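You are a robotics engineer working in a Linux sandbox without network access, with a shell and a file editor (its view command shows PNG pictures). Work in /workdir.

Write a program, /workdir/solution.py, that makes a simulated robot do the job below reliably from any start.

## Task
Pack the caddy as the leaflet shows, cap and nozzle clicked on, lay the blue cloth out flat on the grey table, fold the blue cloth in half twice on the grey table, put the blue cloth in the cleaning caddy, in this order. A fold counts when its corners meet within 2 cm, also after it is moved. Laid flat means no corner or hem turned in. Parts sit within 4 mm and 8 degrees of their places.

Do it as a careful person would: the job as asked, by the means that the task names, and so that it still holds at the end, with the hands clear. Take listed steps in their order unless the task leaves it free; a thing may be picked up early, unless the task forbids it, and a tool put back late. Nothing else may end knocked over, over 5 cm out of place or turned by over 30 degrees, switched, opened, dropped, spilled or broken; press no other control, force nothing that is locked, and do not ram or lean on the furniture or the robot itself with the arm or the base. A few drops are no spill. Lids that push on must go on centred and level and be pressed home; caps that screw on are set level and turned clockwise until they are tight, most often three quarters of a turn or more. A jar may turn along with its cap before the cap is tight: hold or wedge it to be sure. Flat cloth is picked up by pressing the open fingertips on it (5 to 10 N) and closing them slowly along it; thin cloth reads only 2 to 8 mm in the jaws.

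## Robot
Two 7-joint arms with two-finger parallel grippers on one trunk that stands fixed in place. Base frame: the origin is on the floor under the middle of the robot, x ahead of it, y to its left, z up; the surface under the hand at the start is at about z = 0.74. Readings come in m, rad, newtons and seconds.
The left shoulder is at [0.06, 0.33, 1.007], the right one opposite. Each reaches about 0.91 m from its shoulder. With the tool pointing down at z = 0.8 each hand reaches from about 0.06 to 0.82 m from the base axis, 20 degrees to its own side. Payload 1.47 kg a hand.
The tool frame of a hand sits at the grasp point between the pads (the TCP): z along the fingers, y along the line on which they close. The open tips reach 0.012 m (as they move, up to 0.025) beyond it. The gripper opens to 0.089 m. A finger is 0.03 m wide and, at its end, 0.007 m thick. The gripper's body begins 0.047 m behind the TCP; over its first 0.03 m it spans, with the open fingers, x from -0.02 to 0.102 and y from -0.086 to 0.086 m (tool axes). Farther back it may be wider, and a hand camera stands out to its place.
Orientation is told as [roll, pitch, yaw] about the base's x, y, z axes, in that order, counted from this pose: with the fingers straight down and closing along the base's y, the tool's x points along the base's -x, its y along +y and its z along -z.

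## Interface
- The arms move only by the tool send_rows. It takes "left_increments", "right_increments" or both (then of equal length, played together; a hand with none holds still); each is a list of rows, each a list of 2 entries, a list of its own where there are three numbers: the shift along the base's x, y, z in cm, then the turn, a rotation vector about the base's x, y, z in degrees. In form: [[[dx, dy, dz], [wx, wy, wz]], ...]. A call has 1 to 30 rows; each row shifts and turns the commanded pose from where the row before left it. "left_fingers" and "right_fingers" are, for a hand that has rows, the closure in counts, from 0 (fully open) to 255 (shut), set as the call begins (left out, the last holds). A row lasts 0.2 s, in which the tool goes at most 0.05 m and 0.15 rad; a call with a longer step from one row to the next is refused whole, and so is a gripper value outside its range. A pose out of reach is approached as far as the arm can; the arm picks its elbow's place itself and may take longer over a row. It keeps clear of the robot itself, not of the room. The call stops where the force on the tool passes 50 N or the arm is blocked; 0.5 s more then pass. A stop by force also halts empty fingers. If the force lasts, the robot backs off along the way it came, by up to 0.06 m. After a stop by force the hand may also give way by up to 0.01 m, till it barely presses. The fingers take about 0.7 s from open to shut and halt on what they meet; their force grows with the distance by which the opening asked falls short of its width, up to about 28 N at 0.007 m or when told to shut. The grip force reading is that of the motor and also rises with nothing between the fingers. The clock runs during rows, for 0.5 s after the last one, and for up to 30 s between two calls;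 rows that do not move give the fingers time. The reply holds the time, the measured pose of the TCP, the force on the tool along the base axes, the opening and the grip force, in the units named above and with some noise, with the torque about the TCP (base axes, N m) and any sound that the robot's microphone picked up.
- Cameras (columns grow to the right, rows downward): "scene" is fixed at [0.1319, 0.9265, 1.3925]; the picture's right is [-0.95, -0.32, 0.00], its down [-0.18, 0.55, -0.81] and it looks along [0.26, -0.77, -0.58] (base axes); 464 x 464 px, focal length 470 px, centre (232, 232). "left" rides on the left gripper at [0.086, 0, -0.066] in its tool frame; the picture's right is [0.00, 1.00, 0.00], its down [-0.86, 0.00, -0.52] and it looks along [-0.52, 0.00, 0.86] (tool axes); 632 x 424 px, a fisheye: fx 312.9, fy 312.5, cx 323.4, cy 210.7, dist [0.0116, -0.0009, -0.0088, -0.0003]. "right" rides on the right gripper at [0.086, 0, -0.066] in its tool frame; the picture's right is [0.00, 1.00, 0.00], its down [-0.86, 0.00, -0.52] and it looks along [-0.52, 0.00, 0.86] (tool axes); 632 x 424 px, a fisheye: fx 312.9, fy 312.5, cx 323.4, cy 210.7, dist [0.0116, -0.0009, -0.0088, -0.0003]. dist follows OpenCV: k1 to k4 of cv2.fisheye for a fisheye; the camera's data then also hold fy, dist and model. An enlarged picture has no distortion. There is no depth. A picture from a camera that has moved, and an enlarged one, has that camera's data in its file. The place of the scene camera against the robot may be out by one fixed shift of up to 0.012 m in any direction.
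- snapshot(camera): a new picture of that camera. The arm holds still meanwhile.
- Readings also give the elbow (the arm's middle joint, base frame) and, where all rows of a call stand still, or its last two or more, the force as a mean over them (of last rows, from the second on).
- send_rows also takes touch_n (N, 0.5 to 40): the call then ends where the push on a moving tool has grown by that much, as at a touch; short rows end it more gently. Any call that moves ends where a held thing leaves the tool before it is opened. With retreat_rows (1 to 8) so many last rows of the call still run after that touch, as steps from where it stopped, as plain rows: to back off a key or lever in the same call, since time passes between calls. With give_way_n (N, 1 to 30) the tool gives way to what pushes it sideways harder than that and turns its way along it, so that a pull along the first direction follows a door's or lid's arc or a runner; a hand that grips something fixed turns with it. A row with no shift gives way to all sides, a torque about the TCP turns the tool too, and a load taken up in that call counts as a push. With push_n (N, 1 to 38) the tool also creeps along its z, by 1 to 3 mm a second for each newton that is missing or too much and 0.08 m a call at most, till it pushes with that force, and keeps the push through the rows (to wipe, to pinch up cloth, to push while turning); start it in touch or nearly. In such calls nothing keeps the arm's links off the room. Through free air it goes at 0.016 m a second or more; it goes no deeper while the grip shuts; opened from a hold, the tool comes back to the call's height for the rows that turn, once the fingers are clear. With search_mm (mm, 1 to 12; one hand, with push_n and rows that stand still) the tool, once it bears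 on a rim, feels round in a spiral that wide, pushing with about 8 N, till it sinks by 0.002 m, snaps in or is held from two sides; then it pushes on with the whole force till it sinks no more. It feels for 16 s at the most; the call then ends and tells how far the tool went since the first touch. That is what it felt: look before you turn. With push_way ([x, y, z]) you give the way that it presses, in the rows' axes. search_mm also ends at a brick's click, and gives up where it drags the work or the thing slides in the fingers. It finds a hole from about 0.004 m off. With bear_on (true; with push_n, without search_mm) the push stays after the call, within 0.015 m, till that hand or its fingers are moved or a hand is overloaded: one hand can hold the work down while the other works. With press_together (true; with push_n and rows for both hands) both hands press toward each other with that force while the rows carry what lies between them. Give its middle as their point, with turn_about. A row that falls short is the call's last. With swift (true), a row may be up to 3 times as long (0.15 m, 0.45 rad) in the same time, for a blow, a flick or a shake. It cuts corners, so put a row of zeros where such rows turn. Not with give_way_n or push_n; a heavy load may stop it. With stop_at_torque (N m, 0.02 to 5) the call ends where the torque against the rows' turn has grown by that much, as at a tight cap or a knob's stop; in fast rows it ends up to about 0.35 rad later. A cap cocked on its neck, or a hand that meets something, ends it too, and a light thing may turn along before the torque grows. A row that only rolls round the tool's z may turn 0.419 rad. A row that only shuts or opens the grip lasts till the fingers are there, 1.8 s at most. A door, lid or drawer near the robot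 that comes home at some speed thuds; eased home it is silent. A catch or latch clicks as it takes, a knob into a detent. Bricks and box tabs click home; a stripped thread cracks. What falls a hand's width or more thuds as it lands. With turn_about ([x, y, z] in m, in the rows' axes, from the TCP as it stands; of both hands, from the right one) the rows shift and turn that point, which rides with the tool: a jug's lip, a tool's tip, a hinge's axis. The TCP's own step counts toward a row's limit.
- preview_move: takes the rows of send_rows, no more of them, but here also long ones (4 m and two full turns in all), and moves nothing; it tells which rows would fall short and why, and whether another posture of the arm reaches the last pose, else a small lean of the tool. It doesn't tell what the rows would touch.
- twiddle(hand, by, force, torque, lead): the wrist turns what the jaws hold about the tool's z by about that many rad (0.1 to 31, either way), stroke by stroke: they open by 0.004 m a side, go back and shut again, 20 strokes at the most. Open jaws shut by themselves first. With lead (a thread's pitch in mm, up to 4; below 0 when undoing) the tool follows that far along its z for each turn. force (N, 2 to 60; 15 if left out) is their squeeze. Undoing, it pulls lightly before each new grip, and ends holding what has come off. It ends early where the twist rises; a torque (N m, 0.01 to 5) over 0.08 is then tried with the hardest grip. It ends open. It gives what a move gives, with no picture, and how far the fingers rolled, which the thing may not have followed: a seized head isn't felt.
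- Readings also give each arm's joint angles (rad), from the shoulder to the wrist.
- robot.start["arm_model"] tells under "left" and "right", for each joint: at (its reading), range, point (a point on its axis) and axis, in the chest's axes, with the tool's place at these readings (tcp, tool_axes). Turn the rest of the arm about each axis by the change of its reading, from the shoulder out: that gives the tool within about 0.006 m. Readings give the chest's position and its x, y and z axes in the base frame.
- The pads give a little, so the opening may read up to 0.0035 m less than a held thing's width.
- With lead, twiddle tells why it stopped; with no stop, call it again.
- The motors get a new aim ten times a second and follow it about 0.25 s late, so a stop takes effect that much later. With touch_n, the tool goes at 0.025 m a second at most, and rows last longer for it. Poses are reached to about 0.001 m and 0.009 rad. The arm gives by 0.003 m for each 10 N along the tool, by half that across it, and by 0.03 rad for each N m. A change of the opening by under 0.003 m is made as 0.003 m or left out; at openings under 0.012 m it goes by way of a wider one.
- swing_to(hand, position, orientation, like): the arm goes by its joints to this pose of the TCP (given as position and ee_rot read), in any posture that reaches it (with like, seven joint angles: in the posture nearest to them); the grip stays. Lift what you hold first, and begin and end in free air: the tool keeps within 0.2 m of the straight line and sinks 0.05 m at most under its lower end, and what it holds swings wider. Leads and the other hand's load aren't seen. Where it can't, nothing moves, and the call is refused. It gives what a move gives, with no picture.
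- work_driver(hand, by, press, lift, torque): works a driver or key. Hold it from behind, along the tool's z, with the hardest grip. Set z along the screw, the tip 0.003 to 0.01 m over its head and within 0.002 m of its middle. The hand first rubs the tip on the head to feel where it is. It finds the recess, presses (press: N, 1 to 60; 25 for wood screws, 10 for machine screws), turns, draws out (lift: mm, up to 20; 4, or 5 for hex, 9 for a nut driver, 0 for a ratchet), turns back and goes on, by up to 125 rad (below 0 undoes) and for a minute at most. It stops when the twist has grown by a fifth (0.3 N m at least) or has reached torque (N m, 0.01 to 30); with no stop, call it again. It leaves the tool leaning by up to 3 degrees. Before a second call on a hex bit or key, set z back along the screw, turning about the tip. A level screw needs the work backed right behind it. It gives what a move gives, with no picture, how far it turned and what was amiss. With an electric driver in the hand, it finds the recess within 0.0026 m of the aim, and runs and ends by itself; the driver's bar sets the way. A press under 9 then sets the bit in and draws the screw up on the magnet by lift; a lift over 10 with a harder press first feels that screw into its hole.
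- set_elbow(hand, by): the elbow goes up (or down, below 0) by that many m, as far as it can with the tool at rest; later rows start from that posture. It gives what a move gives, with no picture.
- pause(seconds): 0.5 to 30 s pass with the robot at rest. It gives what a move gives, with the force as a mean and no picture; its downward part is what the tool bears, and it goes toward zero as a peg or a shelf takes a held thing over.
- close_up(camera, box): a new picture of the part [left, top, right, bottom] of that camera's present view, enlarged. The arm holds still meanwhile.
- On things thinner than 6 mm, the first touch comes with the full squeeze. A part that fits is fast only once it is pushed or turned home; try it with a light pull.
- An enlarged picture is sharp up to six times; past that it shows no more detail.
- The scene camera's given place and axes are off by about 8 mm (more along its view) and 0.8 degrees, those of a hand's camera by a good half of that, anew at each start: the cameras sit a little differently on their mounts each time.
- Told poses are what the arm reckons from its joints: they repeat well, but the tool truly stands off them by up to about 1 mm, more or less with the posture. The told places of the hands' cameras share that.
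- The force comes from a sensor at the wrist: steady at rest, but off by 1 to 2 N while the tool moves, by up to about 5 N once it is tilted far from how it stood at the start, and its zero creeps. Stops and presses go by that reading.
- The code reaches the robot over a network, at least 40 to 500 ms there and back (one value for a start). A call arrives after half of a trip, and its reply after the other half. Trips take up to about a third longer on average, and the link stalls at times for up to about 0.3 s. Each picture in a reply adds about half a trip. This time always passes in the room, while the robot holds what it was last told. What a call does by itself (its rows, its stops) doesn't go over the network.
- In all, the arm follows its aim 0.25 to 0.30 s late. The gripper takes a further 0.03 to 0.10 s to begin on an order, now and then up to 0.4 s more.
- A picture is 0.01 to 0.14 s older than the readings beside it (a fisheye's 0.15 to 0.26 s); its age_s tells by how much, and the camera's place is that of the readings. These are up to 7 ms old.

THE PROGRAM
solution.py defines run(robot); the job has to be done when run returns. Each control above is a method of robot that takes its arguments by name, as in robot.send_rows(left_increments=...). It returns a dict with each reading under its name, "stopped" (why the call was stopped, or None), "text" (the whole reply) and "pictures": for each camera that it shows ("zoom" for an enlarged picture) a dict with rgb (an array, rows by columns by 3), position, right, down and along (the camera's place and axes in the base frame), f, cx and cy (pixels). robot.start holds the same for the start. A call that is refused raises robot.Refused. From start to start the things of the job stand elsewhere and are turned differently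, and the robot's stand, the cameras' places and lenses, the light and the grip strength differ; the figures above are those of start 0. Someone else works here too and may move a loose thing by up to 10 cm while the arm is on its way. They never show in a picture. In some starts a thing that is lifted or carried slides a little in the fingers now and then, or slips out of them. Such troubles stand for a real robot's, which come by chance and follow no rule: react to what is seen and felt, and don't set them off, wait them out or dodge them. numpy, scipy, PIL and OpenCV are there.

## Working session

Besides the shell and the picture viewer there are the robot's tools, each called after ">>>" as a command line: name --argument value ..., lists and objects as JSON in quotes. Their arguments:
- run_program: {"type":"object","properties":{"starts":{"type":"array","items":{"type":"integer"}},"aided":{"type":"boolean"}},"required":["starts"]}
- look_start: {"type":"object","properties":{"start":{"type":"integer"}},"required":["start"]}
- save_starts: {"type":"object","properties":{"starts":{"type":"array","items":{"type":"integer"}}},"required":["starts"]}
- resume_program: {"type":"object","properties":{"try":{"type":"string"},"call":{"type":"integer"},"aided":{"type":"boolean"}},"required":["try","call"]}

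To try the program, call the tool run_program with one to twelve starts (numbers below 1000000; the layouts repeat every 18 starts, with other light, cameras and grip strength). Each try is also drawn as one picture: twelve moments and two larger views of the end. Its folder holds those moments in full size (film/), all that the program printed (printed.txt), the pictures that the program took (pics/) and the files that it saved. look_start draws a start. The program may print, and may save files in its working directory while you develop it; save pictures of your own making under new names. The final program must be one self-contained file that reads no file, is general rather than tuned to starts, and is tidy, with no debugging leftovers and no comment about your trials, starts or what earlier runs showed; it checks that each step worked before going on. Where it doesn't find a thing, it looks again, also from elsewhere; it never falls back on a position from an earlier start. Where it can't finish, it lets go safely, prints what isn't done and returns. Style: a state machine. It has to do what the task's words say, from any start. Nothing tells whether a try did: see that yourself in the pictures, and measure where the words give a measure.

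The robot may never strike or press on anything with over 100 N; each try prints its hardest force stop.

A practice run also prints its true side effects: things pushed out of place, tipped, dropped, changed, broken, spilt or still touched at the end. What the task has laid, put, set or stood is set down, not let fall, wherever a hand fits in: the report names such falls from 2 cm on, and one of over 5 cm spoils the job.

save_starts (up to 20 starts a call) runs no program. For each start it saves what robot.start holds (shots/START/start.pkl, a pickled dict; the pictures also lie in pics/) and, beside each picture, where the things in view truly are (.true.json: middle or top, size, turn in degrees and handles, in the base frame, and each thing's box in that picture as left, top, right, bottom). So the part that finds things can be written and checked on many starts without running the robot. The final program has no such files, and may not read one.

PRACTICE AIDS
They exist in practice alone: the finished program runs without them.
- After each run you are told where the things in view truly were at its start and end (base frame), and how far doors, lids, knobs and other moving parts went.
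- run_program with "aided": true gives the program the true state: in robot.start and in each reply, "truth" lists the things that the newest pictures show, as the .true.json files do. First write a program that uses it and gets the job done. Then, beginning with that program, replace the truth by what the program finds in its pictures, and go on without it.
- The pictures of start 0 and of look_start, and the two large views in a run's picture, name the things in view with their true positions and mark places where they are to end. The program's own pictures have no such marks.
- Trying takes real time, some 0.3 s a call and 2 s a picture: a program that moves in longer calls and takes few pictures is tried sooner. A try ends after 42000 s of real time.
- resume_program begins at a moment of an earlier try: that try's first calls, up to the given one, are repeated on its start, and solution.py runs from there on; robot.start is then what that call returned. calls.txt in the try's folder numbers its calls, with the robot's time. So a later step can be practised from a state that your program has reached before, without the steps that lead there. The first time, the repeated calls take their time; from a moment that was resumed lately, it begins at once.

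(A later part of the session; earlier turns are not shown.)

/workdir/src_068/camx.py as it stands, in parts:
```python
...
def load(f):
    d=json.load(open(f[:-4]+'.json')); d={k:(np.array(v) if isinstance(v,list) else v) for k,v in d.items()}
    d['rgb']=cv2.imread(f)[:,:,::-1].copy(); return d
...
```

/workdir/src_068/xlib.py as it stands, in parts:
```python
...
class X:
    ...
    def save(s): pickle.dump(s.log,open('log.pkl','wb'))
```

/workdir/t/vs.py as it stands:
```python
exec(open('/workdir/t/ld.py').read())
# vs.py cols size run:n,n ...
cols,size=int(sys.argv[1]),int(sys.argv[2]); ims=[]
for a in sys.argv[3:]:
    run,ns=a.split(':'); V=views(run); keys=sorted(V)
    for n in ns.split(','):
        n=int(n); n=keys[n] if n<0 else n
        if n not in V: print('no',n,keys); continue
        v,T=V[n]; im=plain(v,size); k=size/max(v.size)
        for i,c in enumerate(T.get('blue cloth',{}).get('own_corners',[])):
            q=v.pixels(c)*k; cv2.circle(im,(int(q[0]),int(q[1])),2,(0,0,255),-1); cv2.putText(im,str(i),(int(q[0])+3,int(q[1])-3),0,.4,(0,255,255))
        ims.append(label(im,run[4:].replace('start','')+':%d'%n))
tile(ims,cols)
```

```bash
cd /workdir && grep -h "PAT" runs/063_start16[1379]/log.txt runs/063_start171/log.txt | cut -c7-130; python3 t/vs.py 6 300 $(for s in 176 182 185 190 188 184; do echo -n "067_start$s:$(grep -B3 PUSH_TO_EDGE runs/067_start$s/log.txt | grep -o "quad.*#[0-9]*" | tail -1 | grep -o "[0-9]*$" | awk '{print $1-1}') "; done)
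```

```text
PAT corner C2[-1  2] s0.00
PAT start tilt0 top 25 SPREAD xy 6 3d 10 [[0, 0, 2], [-4, -2, 9], [1, 2, 8], [1, 0, 0]] at [ 538 -565  746
PAT press55 z0.7545 F-0.5 top 25 SPREAD xy 6 3d 10 [[0, 0, 2], [-4, -2, 9], [1, 2, 8], [1, 0, 0]] at [ 538 -565  746
PAT press22 z0.7545 F-0.4 top 25 SPREAD xy 6 3d 10 [[0, 0, 2], [-4, -2, 9], [1, 2, 8], [1, 0, 0]] at [ 538 -565  746
PAT wipe60 z0.7555 F-0.3 top 25 SPREAD xy 6 3d 10 [[0, 0, 2], [-4, -2, 9], [1, 2, 8], [1, 0, 0]] at [ 538 -565  746
PAT press30 z0.7505 F-0.2 top 25 SPREAD xy 6 3d 10 [[0, -1, 2], [-3, -2, 9], [2, 2, 8], [1, 0, 0]] at [ 537 -565  74
PAT wipe40 z0.7525 F-0.4 top 25 SPREAD xy 6 3d 10 [[0, -1, 2], [-3, -2, 9], [2, 2, 8], [1, 0, 0]] at [ 537 -565  74
PAT corner C1[1 0] s0.00
PAT start tilt32 top 21 SPREAD xy 13 3d 15 [[0, 7, 2], [-2, -3, 10], [-1, -6, 10], [2, 3, 0]] at [ 294 -293
PAT wipe60 z0.7555 F1.4 top 21 SPREAD xy 13 3d 14 [[0, 7, 2], [-2, -3, 10], [-1, -6, 9], [2, 3, 0]] at [ 294 -293 
PAT press55 z0.7545 F1.2 top 21 SPREAD xy 13 3d 14 [[0, 7, 2], [-2, -3, 10], [-1, -6, 9], [2, 3, 0]] at [ 294 -293 
PAT press22 z0.7545 F1.1 top 21 SPREAD xy 13 3d 14 [[0, 7, 2], [-2, -3, 10], [-1, -6, 9], [2, 3, 0]] at [ 294 -293 
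PAT press30 z0.7505 F1.3 top 21 SPREAD xy 13 3d 14 [[0, 7, 2], [-2, -3, 10], [-1, -6, 9], [2, 3, 0]] at [ 294 -293 
PAT wipe40 z0.7525 F1.3 top 21 SPREAD xy 13 3d 15 [[1, 7, 1], [-2, -2, 9], [-1, -6, 9], [3, 2, 0]] at [ 293 -293  
PAT corner C1[0 1] s0.00
PAT start tilt0 top 21 SPREAD xy 10 3d 15 [[1, -3, 2], [0, -4, 7], [-2, 6, 14], [0, 1, 0]] at [ 562 -433  
PAT press55 z0.7545 F0.7 top 21 SPREAD xy 10 3d 15 [[1, -3, 2], [0, -4, 7], [-2, 6, 14], [0, 1, 0]] at [ 562 -433  
PAT press22 z0.7545 F0.4 top 21 SPREAD xy 10 3d 15 [[1, -3, 2], [0, -4, 7], [-2, 6, 14], [0, 1, 0]] at [ 562 -433  
PAT wipe60 z0.7555 F0.3 top 21 SPREAD xy 10 3d 15 [[1, -3, 2], [0, -4, 7], [-2, 6, 14], [0, 1, 0]] at [ 562 -433  
PAT press30 z0.7505 F1.9 top 21 SPREAD xy 9 3d 14 [[1, -4, 2], [0, -4, 7], [-2, 6, 13], [0, 2, 0]] at [ 562 -432  7
PAT wipe40 z0.7525 F0.3 top 21 SPREAD xy 9 3d 14 [[1, -4, 2], [1, -4, 7], [-2, 6, 13], [0, 2, 0]] at [ 562 -432  7
PAT corner C1[0 0] s0.00
PAT start tilt0 top 22 SPREAD xy 5 3d 15 [[3, -1, 2], [-1, -2, 12], [-2, -1, 15], [-2, 2, 0]] at [ 574 -54
PAT wipe60 z0.7555 F-0.1 top 22 SPREAD xy 5 3d 13 [[3, -1, 2], [0, -2, 11], [0, -1, 13], [-2, 2, 0]] at [ 575 -548 
PAT press55 z0.7545 F0.0 top 22 SPREAD xy 5 3d 13 [[3, -1, 2], [0, -2, 11], [0, -1, 13], [-2, 2, 0]] at [ 575 -548 
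PAT press22 z0.7545 F0.0 top 22 SPREAD xy 5 3d 13 [[3, -1, 2], [0, -2, 11], [0, -1, 13], [-2, 2, 0]] at [ 575 -548 
PAT press30 z0.7505 F0.5 top 22 SPREAD xy 5 3d 12 [[3, -1, 2], [0, -2, 10], [0, -1, 12], [-2, 2, 0]] at [ 575 -548 
PAT wipe40 z0.7525 F-0.2 top 22 SPREAD xy 5 3d 11 [[3, -1, 2], [0, -2, 9], [0, -1, 11], [-2, 2, 0]] at [ 577 -548  
PAT corner C2[-3 -1] s0.00
PAT start tilt0 top 23 SPREAD xy 10 3d 15 [[1, 3, 3], [2, -5, 8], [1, -2, 13], [-2, 5, 0]] at [ 630 -365  
PAT press22 z0.7545 F-0.1 top 23 SPREAD xy 10 3d 15 [[1, 3, 3], [2, -5, 8], [1, -2, 13], [-2, 5, 0]] at [ 630 -365  
PAT wipe60 z0.7555 F0.1 top 23 SPREAD xy 10 3d 15 [[0, 3, 2], [1, -5, 8], [1, -2, 13], [-3, 5, 0]] at [ 631 -365  
PAT press55 z0.7545 F0.0 top 23 SPREAD xy 10 3d 15 [[0, 3, 2], [1, -5, 8], [1, -2, 13], [-3, 5, 0]] at [ 631 -365  
PAT press30 z0.7505 F0.1 top 23 SPREAD xy 10 3d 13 [[1, 2, 2], [2, -6, 7], [1, -2, 12], [-2, 4, 0]] at [ 630 -364  
PAT wipe40 z0.7525 F-0.3 top 23 SPREAD xy 10 3d 13 [[0, 2, 2], [1, -6, 7], [1, -2, 11], [-3, 4, 0]] at [ 631 -364  
```

View /workdir/v/a.png

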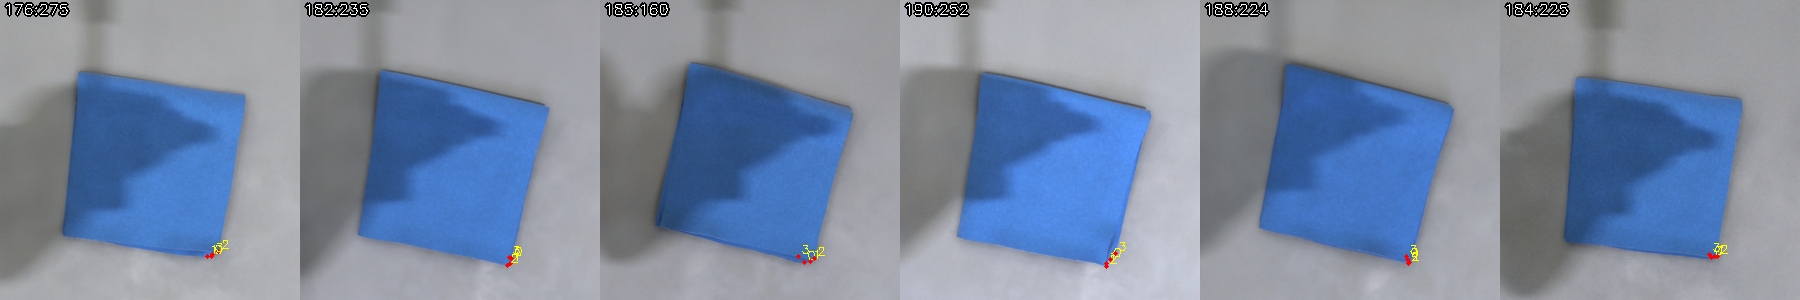

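```bash
cd /workdir && cat > t/f6.py <<'E'
import re,glob,sys,numpy as np,pickle
np.set_printoptions(linewidth=220,suppress=True,precision=1)
rows=[]
for f in sorted(glob.glob('/workdir/runs/0[5-9]*/log.txt')):
    if int(f.split('/')[3][:3])<int(sys.argv[1]): continue
    L=open(f).read()
    try: calls={c[0]:c for c in pickle.load(open(f[:-7]+'calls.pkl','rb'))}
    except Exception: continue
    for m in re.finditer(r'^#(\d+) [^\n]*CLOSE_SECOND_FOLD gaps (\S+) (\S+)(?:.|\n)*?^#(\d+) [^\n]* ([A-Z_]+) gaps',L,re.M):
        a,b=int(m.group(1)),int(m.group(4))
        def C(n):
            t=[t for t in calls[n][3].get('truth',[]) if t['name']=='blue cloth']; return np.array(t[0]['own_corners'])*1000 if t else None
        def P(n,h='right'):
            while h+'_position' not in calls[n][3]: n-=1
            return np.array(calls[n][3][h+'_position'])*1000
        ns=[n for n in range(a-6,b+1) if calls[n][1]=='send_rows']
        if any(C(n) is None for n in ns) or b-a!=5: continue
        C0=C(a-5); held=np.argsort(np.linalg.norm(C0[:,:2]-P(a)[:2],axis=1))[:2]; low=[i for i in range(4) if i not in held]
        u=C0[low].mean(0)-C0[held].mean(0); u[2]=0; u/=np.linalg.norm(u); v=np.array([-u[1],u[0],0]); v*=-np.sign(v[1])
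        F=np.array([u,v]); o=C0[low].mean(0)
        out=[]
        for n in (a-5,a,a+1,a+3,a+4,a+5):
            h,l=C(n)[held].mean(0),C(n)[low].mean(0); out.append([*(F@(l-o)),*(F@(h-P(n))),*(F@(h-l))])
        out=np.array(out); rows.append(out)
        if len(sys.argv)>2 and np.abs(out[-1,4:]).max()<40: print(f.split('/')[3].replace('_start',' '),m.group(2),m.group(3),'| low v',*np.int32(out[1:,1].round()),'| low u',*np.int32(out[1:,0].round()),'| held-tcp v',*np.int32(out[:4,3].round()),'| rel v',*np.int32(out[2:,5].round()),'u',*np.int32(out[3:,4].round()))
X=np.array(rows); X=X[np.abs(X[:,-1,4:]).max(1)<40]; print(len(X)); print(X.mean(0)); print(X.std(0)); np.save('/workdir/t/f6.npy',X)
E
python3 t/f6.py 59 v
```

```text
059 123 7.5 6.1 | low v 2 2 2 6 6 | low u -4 0 2 2 2 | held-tcp v -8 11 11 11 | rel v 2 1 1 1 u -41 3 3
059 131 8.1 7.5 | low v 0 0 -1 0 0 | low u -5 -4 0 5 5 | held-tcp v -1 19 18 18 | rel v 8 11 11 11 u -49 -5 -5
059 135 8.4 6.8 | low v 2 2 1 4 4 | low u -7 0 5 6 6 | held-tcp v -6 13 12 12 | rel v -2 -3 -6 -6 u -43 9 9
059 137 7.7 13.3 | low v 0 1 1 3 3 | low u 0 3 3 3 3 | held-tcp v -10 7 7 7 | rel v 1 1 3 3 u -49 0 0
059 138 5.8 7.2 | low v 1 2 5 10 10 | low u -3 -2 -1 -3 -3 | held-tcp v -6 9 8 8 | rel v -3 -6 -10 -10 u -42 10 10
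059 140 4.9 4.2 | low v 2 2 -3 -6 -6 | low u -2 -2 8 14 14 | held-tcp v -3 13 14 13 | rel v 0 5 4 4 u -56 -5 -5
059 142 9.1 6.5 | low v 3 3 3 5 5 | low u -4 -1 -1 0 0 | held-tcp v -8 10 10 11 | rel v -2 -3 -3 -3 u -42 1 1
059 143 6.7 8.5 | low v 2 3 2 2 2 | low u -4 0 3 3 3 | held-tcp v -6 14 14 14 | rel v 2 3 2 2 u -42 1 1
059 144 7.3 3.9 | low v 3 4 4 8 8 | low u -7 -1 0 0 0 | held-tcp v -8 9 9 9 | rel v -4 -5 -5 -5 u -38 8 8
062 114 7.9 4.0 | low v 1 1 0 7 7 | low u -7 -5 -1 0 0 | held-tcp v -12 7 6 7 | rel v 0 0 -5 -5 u -41 10 10
062 114 7.9 6.8 | low v 3 3 2 7 7 | low u -6 0 7 22 22 | held-tcp v -6 13 13 13 | rel v 4 7 3 3 u -37 3 3
062 122 6.7 3.5 | low v 2 3 3 6 6 | low u -5 1 2 3 3 | held-tcp v -5 11 10 10 | rel v -6 -6 -6 -6 u -45 4 4
062 138 6.5 6.1 | low v 2 2 2 2 2 | low u -3 2 4 4 4 | held-tcp v -5 14 14 14 | rel v 1 3 3 3 u -40 0 0
062 145 8.4 6.7 | low v 0 1 2 2 2 | low u -3 1 4 4 4 | held-tcp v -6 14 14 14 | rel v 3 1 2 2 u -33 10 10
062 147 8.1 6.8 | low v 0 1 -1 1 1 | low u -1 1 4 5 5 | held-tcp v -1 17 17 17 | rel v 5 9 9 9 u -41 -1 -1
062 149 8.0 13.2 | low v 1 1 3 2 2 | low u -2 2 2 3 3 | held-tcp v -6 13 11 11 | rel v -1 -4 -3 -3 u -45 3 3
062 152 8.1 6.7 | low v 0 1 1 1 1 | low u 0 5 6 6 6 | held-tcp v -7 14 14 14 | rel v 11 11 13 13 u -36 5 5
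062 154 8.2 11.9 | low v 0 1 1 2 2 | low u -1 2 3 3 3 | held-tcp v -3 14 13 13 | rel v 1 -1 0 0 u -41 3 3
062 156 8.5 5.4 | low v 0 0 -1 1 1 | low u 1 1 6 6 6 | held-tcp v -8 9 8 8 | rel v 0 -1 -2 -2 u -43 10 10
062 159 6.8 3.2 | low v 2 2 0 4 4 | low u -4 -1 8 8 8 | held-tcp v -6 12 11 12 | rel v -4 -3 -6 -6 u -46 4 4
062 40 7.1 8.4 | low v -5 -4 -4 -4 -4 | low u -3 2 5 5 5 | held-tcp v -9 14 14 14 | rel v 7 6 6 6 u -43 -3 -3
062 40 6.7 3.2 | low v 1 2 5 7 7 | low u -9 -14 -20 -19 -19 | held-tcp v -10 15 15 15 | rel v 6 2 1 1 u -34 5 5
063 160 4.8 4.8 | low v 0 2 3 9 9 | low u -6 -8 -9 -7 -7 | held-tcp v -21 -7 -28 -12 | rel v -38 -27 -14 -14 u -67 5 5
063 161 7.9 6.8 | low v 2 2 2 3 3 | low u -3 1 2 2 2 | held-tcp v -9 12 12 12 | rel v 3 2 3 3 u -41 0 0
063 162 6.6 3.1 | low v 2 3 2 5 5 | low u -4 1 3 3 3 | held-tcp v -6 11 11 11 | rel v -1 -3 -4 -4 u -39 11 11
063 163 7.1 5.9 | low v 1 2 2 3 3 | low u -2 2 3 3 3 | held-tcp v -4 14 14 14 | rel v 2 3 4 4 u -36 5 5
063 164 6.8 6.0 | low v -1 -1 -1 -1 -1 | low u 0 1 3 3 3 | held-tcp v -7 13 12 12 | rel v 3 4 5 5 u -44 -4 -4
063 166 7.2 14.0 | low v -4 -4 -4 -3 -3 | low u -3 3 4 5 5 | held-tcp v -7 10 10 10 | rel v 4 4 7 7 u -44 0 0
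063 167 8.0 13.2 | low v 3 4 3 7 7 | low u -5 -3 -2 -1 -1 | held-tcp v -5 13 11 4 | rel v -3 -9 -3 -3 u -54 0 0
063 168 6.4 4.8 | low v -2 -2 0 -1 -1 | low u -5 4 2 2 2 | held-tcp v -12 4 -33 -18 | rel v -39 -29 -24 -7 u -75 -45 -8
063 169 7.6 7.3 | low v 3 3 3 5 5 | low u -6 -4 -1 0 0 | held-tcp v -5 14 13 13 | rel v 0 0 1 1 u -41 4 4
063 171 9.9 5.4 | low v 0 0 -2 2 2 | low u -1 0 6 8 8 | held-tcp v -8 10 9 9 | rel v -2 -2 -4 -4 u -45 7 7
065 143 7.5 2.7 | low v -5 -7 -9 0 0 | low u -3 6 11 13 13 | held-tcp v -7 14 -18 -14 | rel v -20 -14 7 7 u -100 -3 -3
065 165 8.8 2.4 | low v 0 1 -5 8 8 | low u 0 7 28 29 29 | held-tcp v -5 16 -12 -4 | rel v -21 -8 -3 -3 u -96 0 0
065 166 7.2 7.2 | low v -1 0 -4 -4 -4 | low u 0 3 24 26 26 | held-tcp v -7 15 -38 -19 | rel v -44 -22 -2 -2 u -112 -4 -4
065 169 8.1 2.5 | low v -1 -1 -5 -3 -3 | low u 0 2 13 12 12 | held-tcp v -5 14 -23 -2 | rel v -33 -8 -1 -1 u -95 0 0
065 170 7.3 5.5 | low v -1 -4 -8 2 2 | low u 0 13 38 40 40 | held-tcp v -6 13 4 8 | rel v -3 4 -3 -3 u -78 0 0
066 143 7.3 6.7 | low v 3 3 3 4 4 | low u -6 -6 -2 -2 -2 | held-tcp v -5 15 15 15 | rel v 6 5 5 5 u -45 -4 -4
066 161 7.9 7.6 | low v 3 4 5 7 7 | low u -9 0 1 3 3 | held-tcp v -8 11 11 11 | rel v -1 -1 -2 -2 u -42 2 2
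066 162 8.6 4.7 | low v 6 7 9 12 12 | low u -8 -2 -2 -3 -3 | held-tcp v -10 8 8 7 | rel v -8 -10 -9 -9 u -39 10 10
066 165 8.4 8.8 | low v 5 6 6 7 7 | low u -8 -1 0 1 1 | held-tcp v -5 15 15 15 | rel v -1 -3 -3 -3 u -42 1 1
066 167 7.6 6.1 | low v 5 5 5 7 7 | low u -10 -10 -7 -8 -8 | held-tcp v -8 11 11 10 | rel v -3 -4 -5 -5 u -41 4 4
066 169 7.6 7.6 | low v 3 3 3 3 3 | low u -4 -4 -1 -1 -1 | held-tcp v -6 13 13 13 | rel v 4 5 6 6 u -43 -4 -4
066 170 8.0 6.5 | low v 1 2 2 4 4 | low u -6 -2 0 1 1 | held-tcp v -9 12 11 12 | rel v -1 -1 -3 -3 u -39 6 6
066 171 6.8 8.8 | low v 3 4 4 3 3 | low u -6 -2 0 14 14 | held-tcp v -7 10 10 10 | rel v -3 -5 -3 -3 u -42 1 1
067 176 8.1 7.3 | low v 2 2 -1 2 2 | low u -2 0 6 7 7 | held-tcp v -13 7 8 8 | rel v 0 1 -2 -2 u -49 -4 -4
067 178 6.8 9.7 | low v 2 2 2 -3 -3 | low u -7 -1 0 27 27 | held-tcp v -6 13 12 12 | rel v 2 2 6 6 u -46 -2 -2
067 181 7.2 7.2 | low v 0 1 0 0 0 | low u 0 3 4 4 4 | held-tcp v -5 14 14 14 | rel v 4 5 5 5 u -41 -1 -1
067 182 7.2 7.6 | low v 2 3 4 8 8 | low u -6 -4 -1 0 0 | held-tcp v -8 12 12 12 | rel v 1 -1 -2 -2 u -40 6 6
067 183 7.2 8.4 | low v 0 1 0 1 1 | low u -7 1 4 4 4 | held-tcp v -5 14 13 13 | rel v 2 4 5 5 u -42 3 3
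067 184 7.7 9.1 | low v 0 1 0 3 3 | low u -3 1 2 2 2 | held-tcp v -8 11 10 11 | rel v 2 3 4 4 u -45 -2 -2
067 185 7.9 6.4 | low v 1 1 0 -1 -1 | low u -2 -2 4 4 4 | held-tcp v -4 15 15 15 | rel v 6 8 10 10 u -46 -5 -5
067 186 7.6 7.6 | low v 2 2 1 1 1 | low u -3 1 4 4 4 | held-tcp v -4 16 16 16 | rel v 5 7 7 7 u -44 0 0
067 188 7.6 6.8 | low v 4 4 5 3 3 | low u -11 -4 -1 1 1 | held-tcp v -4 10 9 10 | rel v -3 -4 2 2 u -41 3 3
067 189 7.4 5.9 | low v 3 4 2 6 6 | low u -7 -2 6 7 7 | held-tcp v -7 10 9 9 | rel v -5 -5 -7 -7 u -48 6 6
067 190 7.6 5.3 | low v 4 5 8 9 9 | low u -9 -1 1 1 1 | held-tcp v -9 8 7 7 | rel v -5 -9 -8 -8 u -38 8 8
067 191 8.0 8.0 | low v 4 5 5 7 7 | low u -7 -1 1 1 1 | held-tcp v -7 12 12 12 | rel v -3 -3 -2 -2 u -43 3 3
57
[[   0.     0.   -16.8   -6.8 -349.3   -0. ]
 [  -4.2    1.3   -3.1   11.8 -312.2   -3.9]
 [  -0.4    1.7   -5.     7.7  -97.7   -2.8]
 [   3.4    1.2   -6.1    9.1  -48.2   -1.4]
 [   5.     3.2  -25.    12.1    1.4   -0.2]
 [   5.     3.2  -24.2  -47.7    2.1    0.1]]
[[ 0.   0.   5.5  3.   3.   0. ]
 [ 2.9  2.1  5.5  3.7  3.8  3. ]
 [ 4.   2.5 10.8 12.  12.3 11.2]
 [ 7.9  3.5 13.9  7.8 16.6  7.9]
 [ 9.1  3.8  9.9  4.8  7.6  6.4]
 [ 9.1  3.8  7.1  3.5  4.6  5.6]]
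```

```bash
cd /workdir && ls && wc -l src/* && cp -r src src_069
```

```text
__pycache__
exp
lc.sh
lg.sh
mk.sh
mkf.sh
mkp.sh
mkx.sh
mont.py
pics
runs
s2.sh
s3.sh
shots
solution.py
src
src_045
src_047
src_048
src_049
src_051
src_052
src_056
src_060
src_061
src_063
src_064pre
src_067
src_068
src_0800
src_1130
src_1600
start0
summ.sh
t
tab.py
v
   284 src/a_base.py
   255 src/b_sight.py
   467 src/c_parts.py
    14 src/camx.py
   144 src/d_room.py
    40 src/dev.py
    51 src/dev2.py
   183 src/e_plan.py
   440 src/f_cloth.py
   610 src/g_pack.py
   542 src/h_fold.py
    11 src/i_run.py
    57 src/xlib.py
  3098 total
```

```bash
cd /workdir && cat src/d_room.py
```

```text
# ---------------------------------------------------------------- what stands in the way

CELL = 0.0025
GRID = np.dstack([*np.meshgrid(np.arange(440) * CELL - 0.1, np.arange(760) * CELL - 1.0), np.full((760, 440), TABLE)])


def to_cells(points):
    return (np.asarray(points)[..., :2] - GRID[0, 0, :2]) / CELL


def look_up(image, points):
    cells = np.clip(np.rint(to_cells(points)), 0, np.array(image.shape[::-1]) - 1).astype(int)
    return image[cells[..., 1], cells[..., 0]]


def paint(image, points, value):
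    cv2.fillConvexPoly(image, cv2.convexHull(np.int32(16 * to_cells(points).reshape(-1, 2))), float(value), shift=4)
    return image


def widened(image, margin):
    width = 2 * round(margin / CELL) + 1
    shape = cv2.MORPH_ELLIPSE if width < 20 else cv2.MORPH_RECT
    return cv2.dilate(image, cv2.getStructuringElement(shape, (width, width)) if width > 3 else np.ones((3, 3)))


class Room:
    """What stands on the table, as far as it has been seen, and how high it reaches."""

    def __init__(self, shoulders):
        self.slabs, self.parts, self.packed = {}, {}, set()
        self.cloth, self.cloth_top = np.zeros(GRID.shape[:2], bool), TABLE + 0.075
        x, y = GRID[..., 0], GRID[..., 1]
        basket, desk = 0.1 * ((x > 0.69) & (y < -0.2)), 0.2 * ((x > 0.6) & (y < -0.7))
        robot = 0.33 * ((x < 0.03) & (np.abs(y) < 0.4))
        self.fixed = np.float32(TABLE + np.max([basket, desk, robot], axis=0))
        for shoulder in shoulders:
            paint(self.fixed, shoulder + 0.07 * SPOKES, 0.92)

    def lay(self, laid):
        """Notes a slab's new place; the packed parts go along with the caddy."""
        old = self.slabs.get(laid.slab)
        for part in self.packed if laid.slab is CADDY else ():
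            placed = self.parts[part]
            shift = laid.place(old.own(placed.centre)) - placed.centre
            self.parts[part] = placed.moved(shift * [1, 1, 0], turn((laid.yaw - old.yaw) * UP))
        self.slabs[laid.slab] = laid

    def doubt(self, placed):
        """How much it counts against a sighting that it is far from where the part was last seen, or from the board."""
        known = self.parts.get(placed.part, self.slabs.get(BOARD))
        return 0.0 if known is None else 0.6 * min(np.linalg.norm((placed.centre - known.centre)[:2]), 0.4) ** 1.5

    def floors(self):
        """The height of the table and of the wooden things on it."""
        image = np.full(GRID.shape[:2], TABLE, np.float32)
        for slab, laid in self.slabs.items():
            paint(image, laid.place(slab.outline), slab.top)
            for hollow in slab.pockets + [[x, y, 0] + radius * SPOKES for x, y, radius in slab.holes]:
                paint(image, laid.place(hollow), HOLE_FLOOR)
        return image

    def supports(self, point, radius):
        """The heights that a part near that point may rest at."""
        around = point + radius * np.linspace(0, 1, 7)[:, None, None] * SPOKES
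        heights = {round(float(height), 3) for height in np.unique(look_up(self.floors(), around))}
        return sorted(heights | (set(np.arange(TABLE + 0.01, self.cloth_top, 0.02)) if self.on_cloth(point) else set()))

    def on_cloth(self, point):
        return look_up(self.cloth, point + 0.03 * SPOKES).mean() > 0.45

    def bears(self, placed, within):
        """Whether there is something at the right height under the part's weight."""
        foot = placed.centre[2] - placed.part.rise(placed.axis)
        weight = placed.at(placed.part.length * (0.35 if placed.part is NOZZLE else 0.5))
        if placed.part is BRUSH and placed.axis[2] > 0.9 and abs(foot - HOLE_FLOOR) > 0.003:
            return False
        if placed.part is NOZZLE and abs(placed.tilt - PROPPED) < 0.05:
            return all(height in self.supports(placed.at(end), within)
                       for end, height in ((0, TABLE), (NOZZLE.length, BOARD_TOP)))
        return self.on_cloth(weight) or bool((np.abs(np.array(self.supports(weight, within)) - foot) < 0.003).any())

    def heights(self, but=(), leaflet_from=0.74, with_cloth=True):
        leaflet = TABLE + np.clip(1.4 * (GRID[..., 0] - leaflet_from), 0, 0.3) * (GRID[..., 1] < 0.27)
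        inward = CELL * cv2.distanceTransform(np.uint8(self.cloth), cv2.DIST_L2, 5)
        cloth = np.minimum(TABLE + 0.004 * self.cloth + 1.5 * inward, self.cloth_top if with_cloth else TABLE)
        image = np.float32(np.max([self.floors(), self.fixed, leaflet, cloth], axis=0))
        for slab, laid in self.slabs.items():
            if slab.pegs:
                paint(image, min(laid.place(slab.pegs), key=lambda peg: peg[0]) + 0.004 * SPOKES, slab.top + 0.009)
        for rings in (placed.rings() for part, placed in self.parts.items() if part not in but):
            for pair in zip(rings, rings[1:]):
                image = np.maximum(image, paint(np.zeros_like(image), np.array(pair), np.max(pair, axis=(0, 1))[2]))
        return image

    def hides(self, view, but=None):
        """Where the packed parts stand in a picture."""
        covers = [self.parts[part].cover(view) for part in self.packed if part is not but]
        width = 2 * round(0.002 / view.grain(view.on_level(view.size / 2, TABLE))) + 1
        return cv2.dilate(np.uint8(np.any(covers + [0 * view.fingers], axis=0)), np.ones((width, width))) > 0

    def see_cloth(self, view):
        level = GRID + 0.015 * UP
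        shown = view.sample(view.fingers, level) < 0.5
        blue = np.uint8(view.sample(view.coloured("blue") & view.on_table, level) > 0.5)
        self.cloth[shown] = cv2.morphologyEx(blue, cv2.MORPH_OPEN, np.ones((3, 3)))[shown] > 0


def box_points(xs, ys, zs, spacing):
    return np.array(list(product(*(np.linspace(a, b, int(abs(b - a) / spacing) + 2) for a, b in (xs, ys, zs)))))


def hand_shape(narrow, wide):
    """Points on the fingers and on the rest of the hand, in the tool frame, over a range of openings."""
    tip, inner, outer = tip_length(narrow), narrow / 2, wide / 2
    fingers = box_points((-0.015, 0.015), (inner, outer + 0.0075), (tip - 0.04, tip), 0.009)
    rest = np.r_[box_points((-0.02, 0.02), (outer, outer + 0.042), (-0.075, tip - 0.046), 0.02),
                 box_points((-0.02, 0.102), (0.0, 0.025), (-0.09, -0.047), 0.024),
                 box_points((-0.038, 0.038), (0.0, 0.05), (-0.15, -0.08), 0.026),
                 box_points((-0.042, 0.042), (0.0, 0.04), (-0.29, -0.17), 0.03)]
    return tuple(np.r_[points, points * [1, -1, 1]] for points in (fingers, rest))


class Obstacles:
    """Heights round the table, widened by several margins, and how far a hand keeps above them."""

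    def __init__(self, heights):
        self.maps = {margin: widened(heights, margin) for margin in (0.0025, 0.008, 0.02, 0.045)}

    def above(self, points, margin):
        return (points[..., 2] - look_up(self.maps[margin], points)).min(-1)

    def clearance(self, p, R, points, margin):
        """For each pose, the least height over the obstacles of points that ride with the tool."""
        return self.above(p[:, None] + points @ R.transpose(0, 2, 1), margin)

    def arm_clearance(self, arm, q):
        """The least height over the obstacles of the forearm and of the wrist with its motors."""
        _, _, joints, axes = arm.forward(np.nan_to_num(q))
        wrist, across = joints[:, 5], 0.08 * axes[:, 5]
        ends = (joints[:, 3], wrist), (joints[:, 6] - 0.06 * axes[:, 6], wrist), (wrist - across, wrist + across)
        return self.above(np.concatenate([np.linspace(*pair, 4, axis=1) for pair in ends], axis=1), 0.045) - 0.055
```

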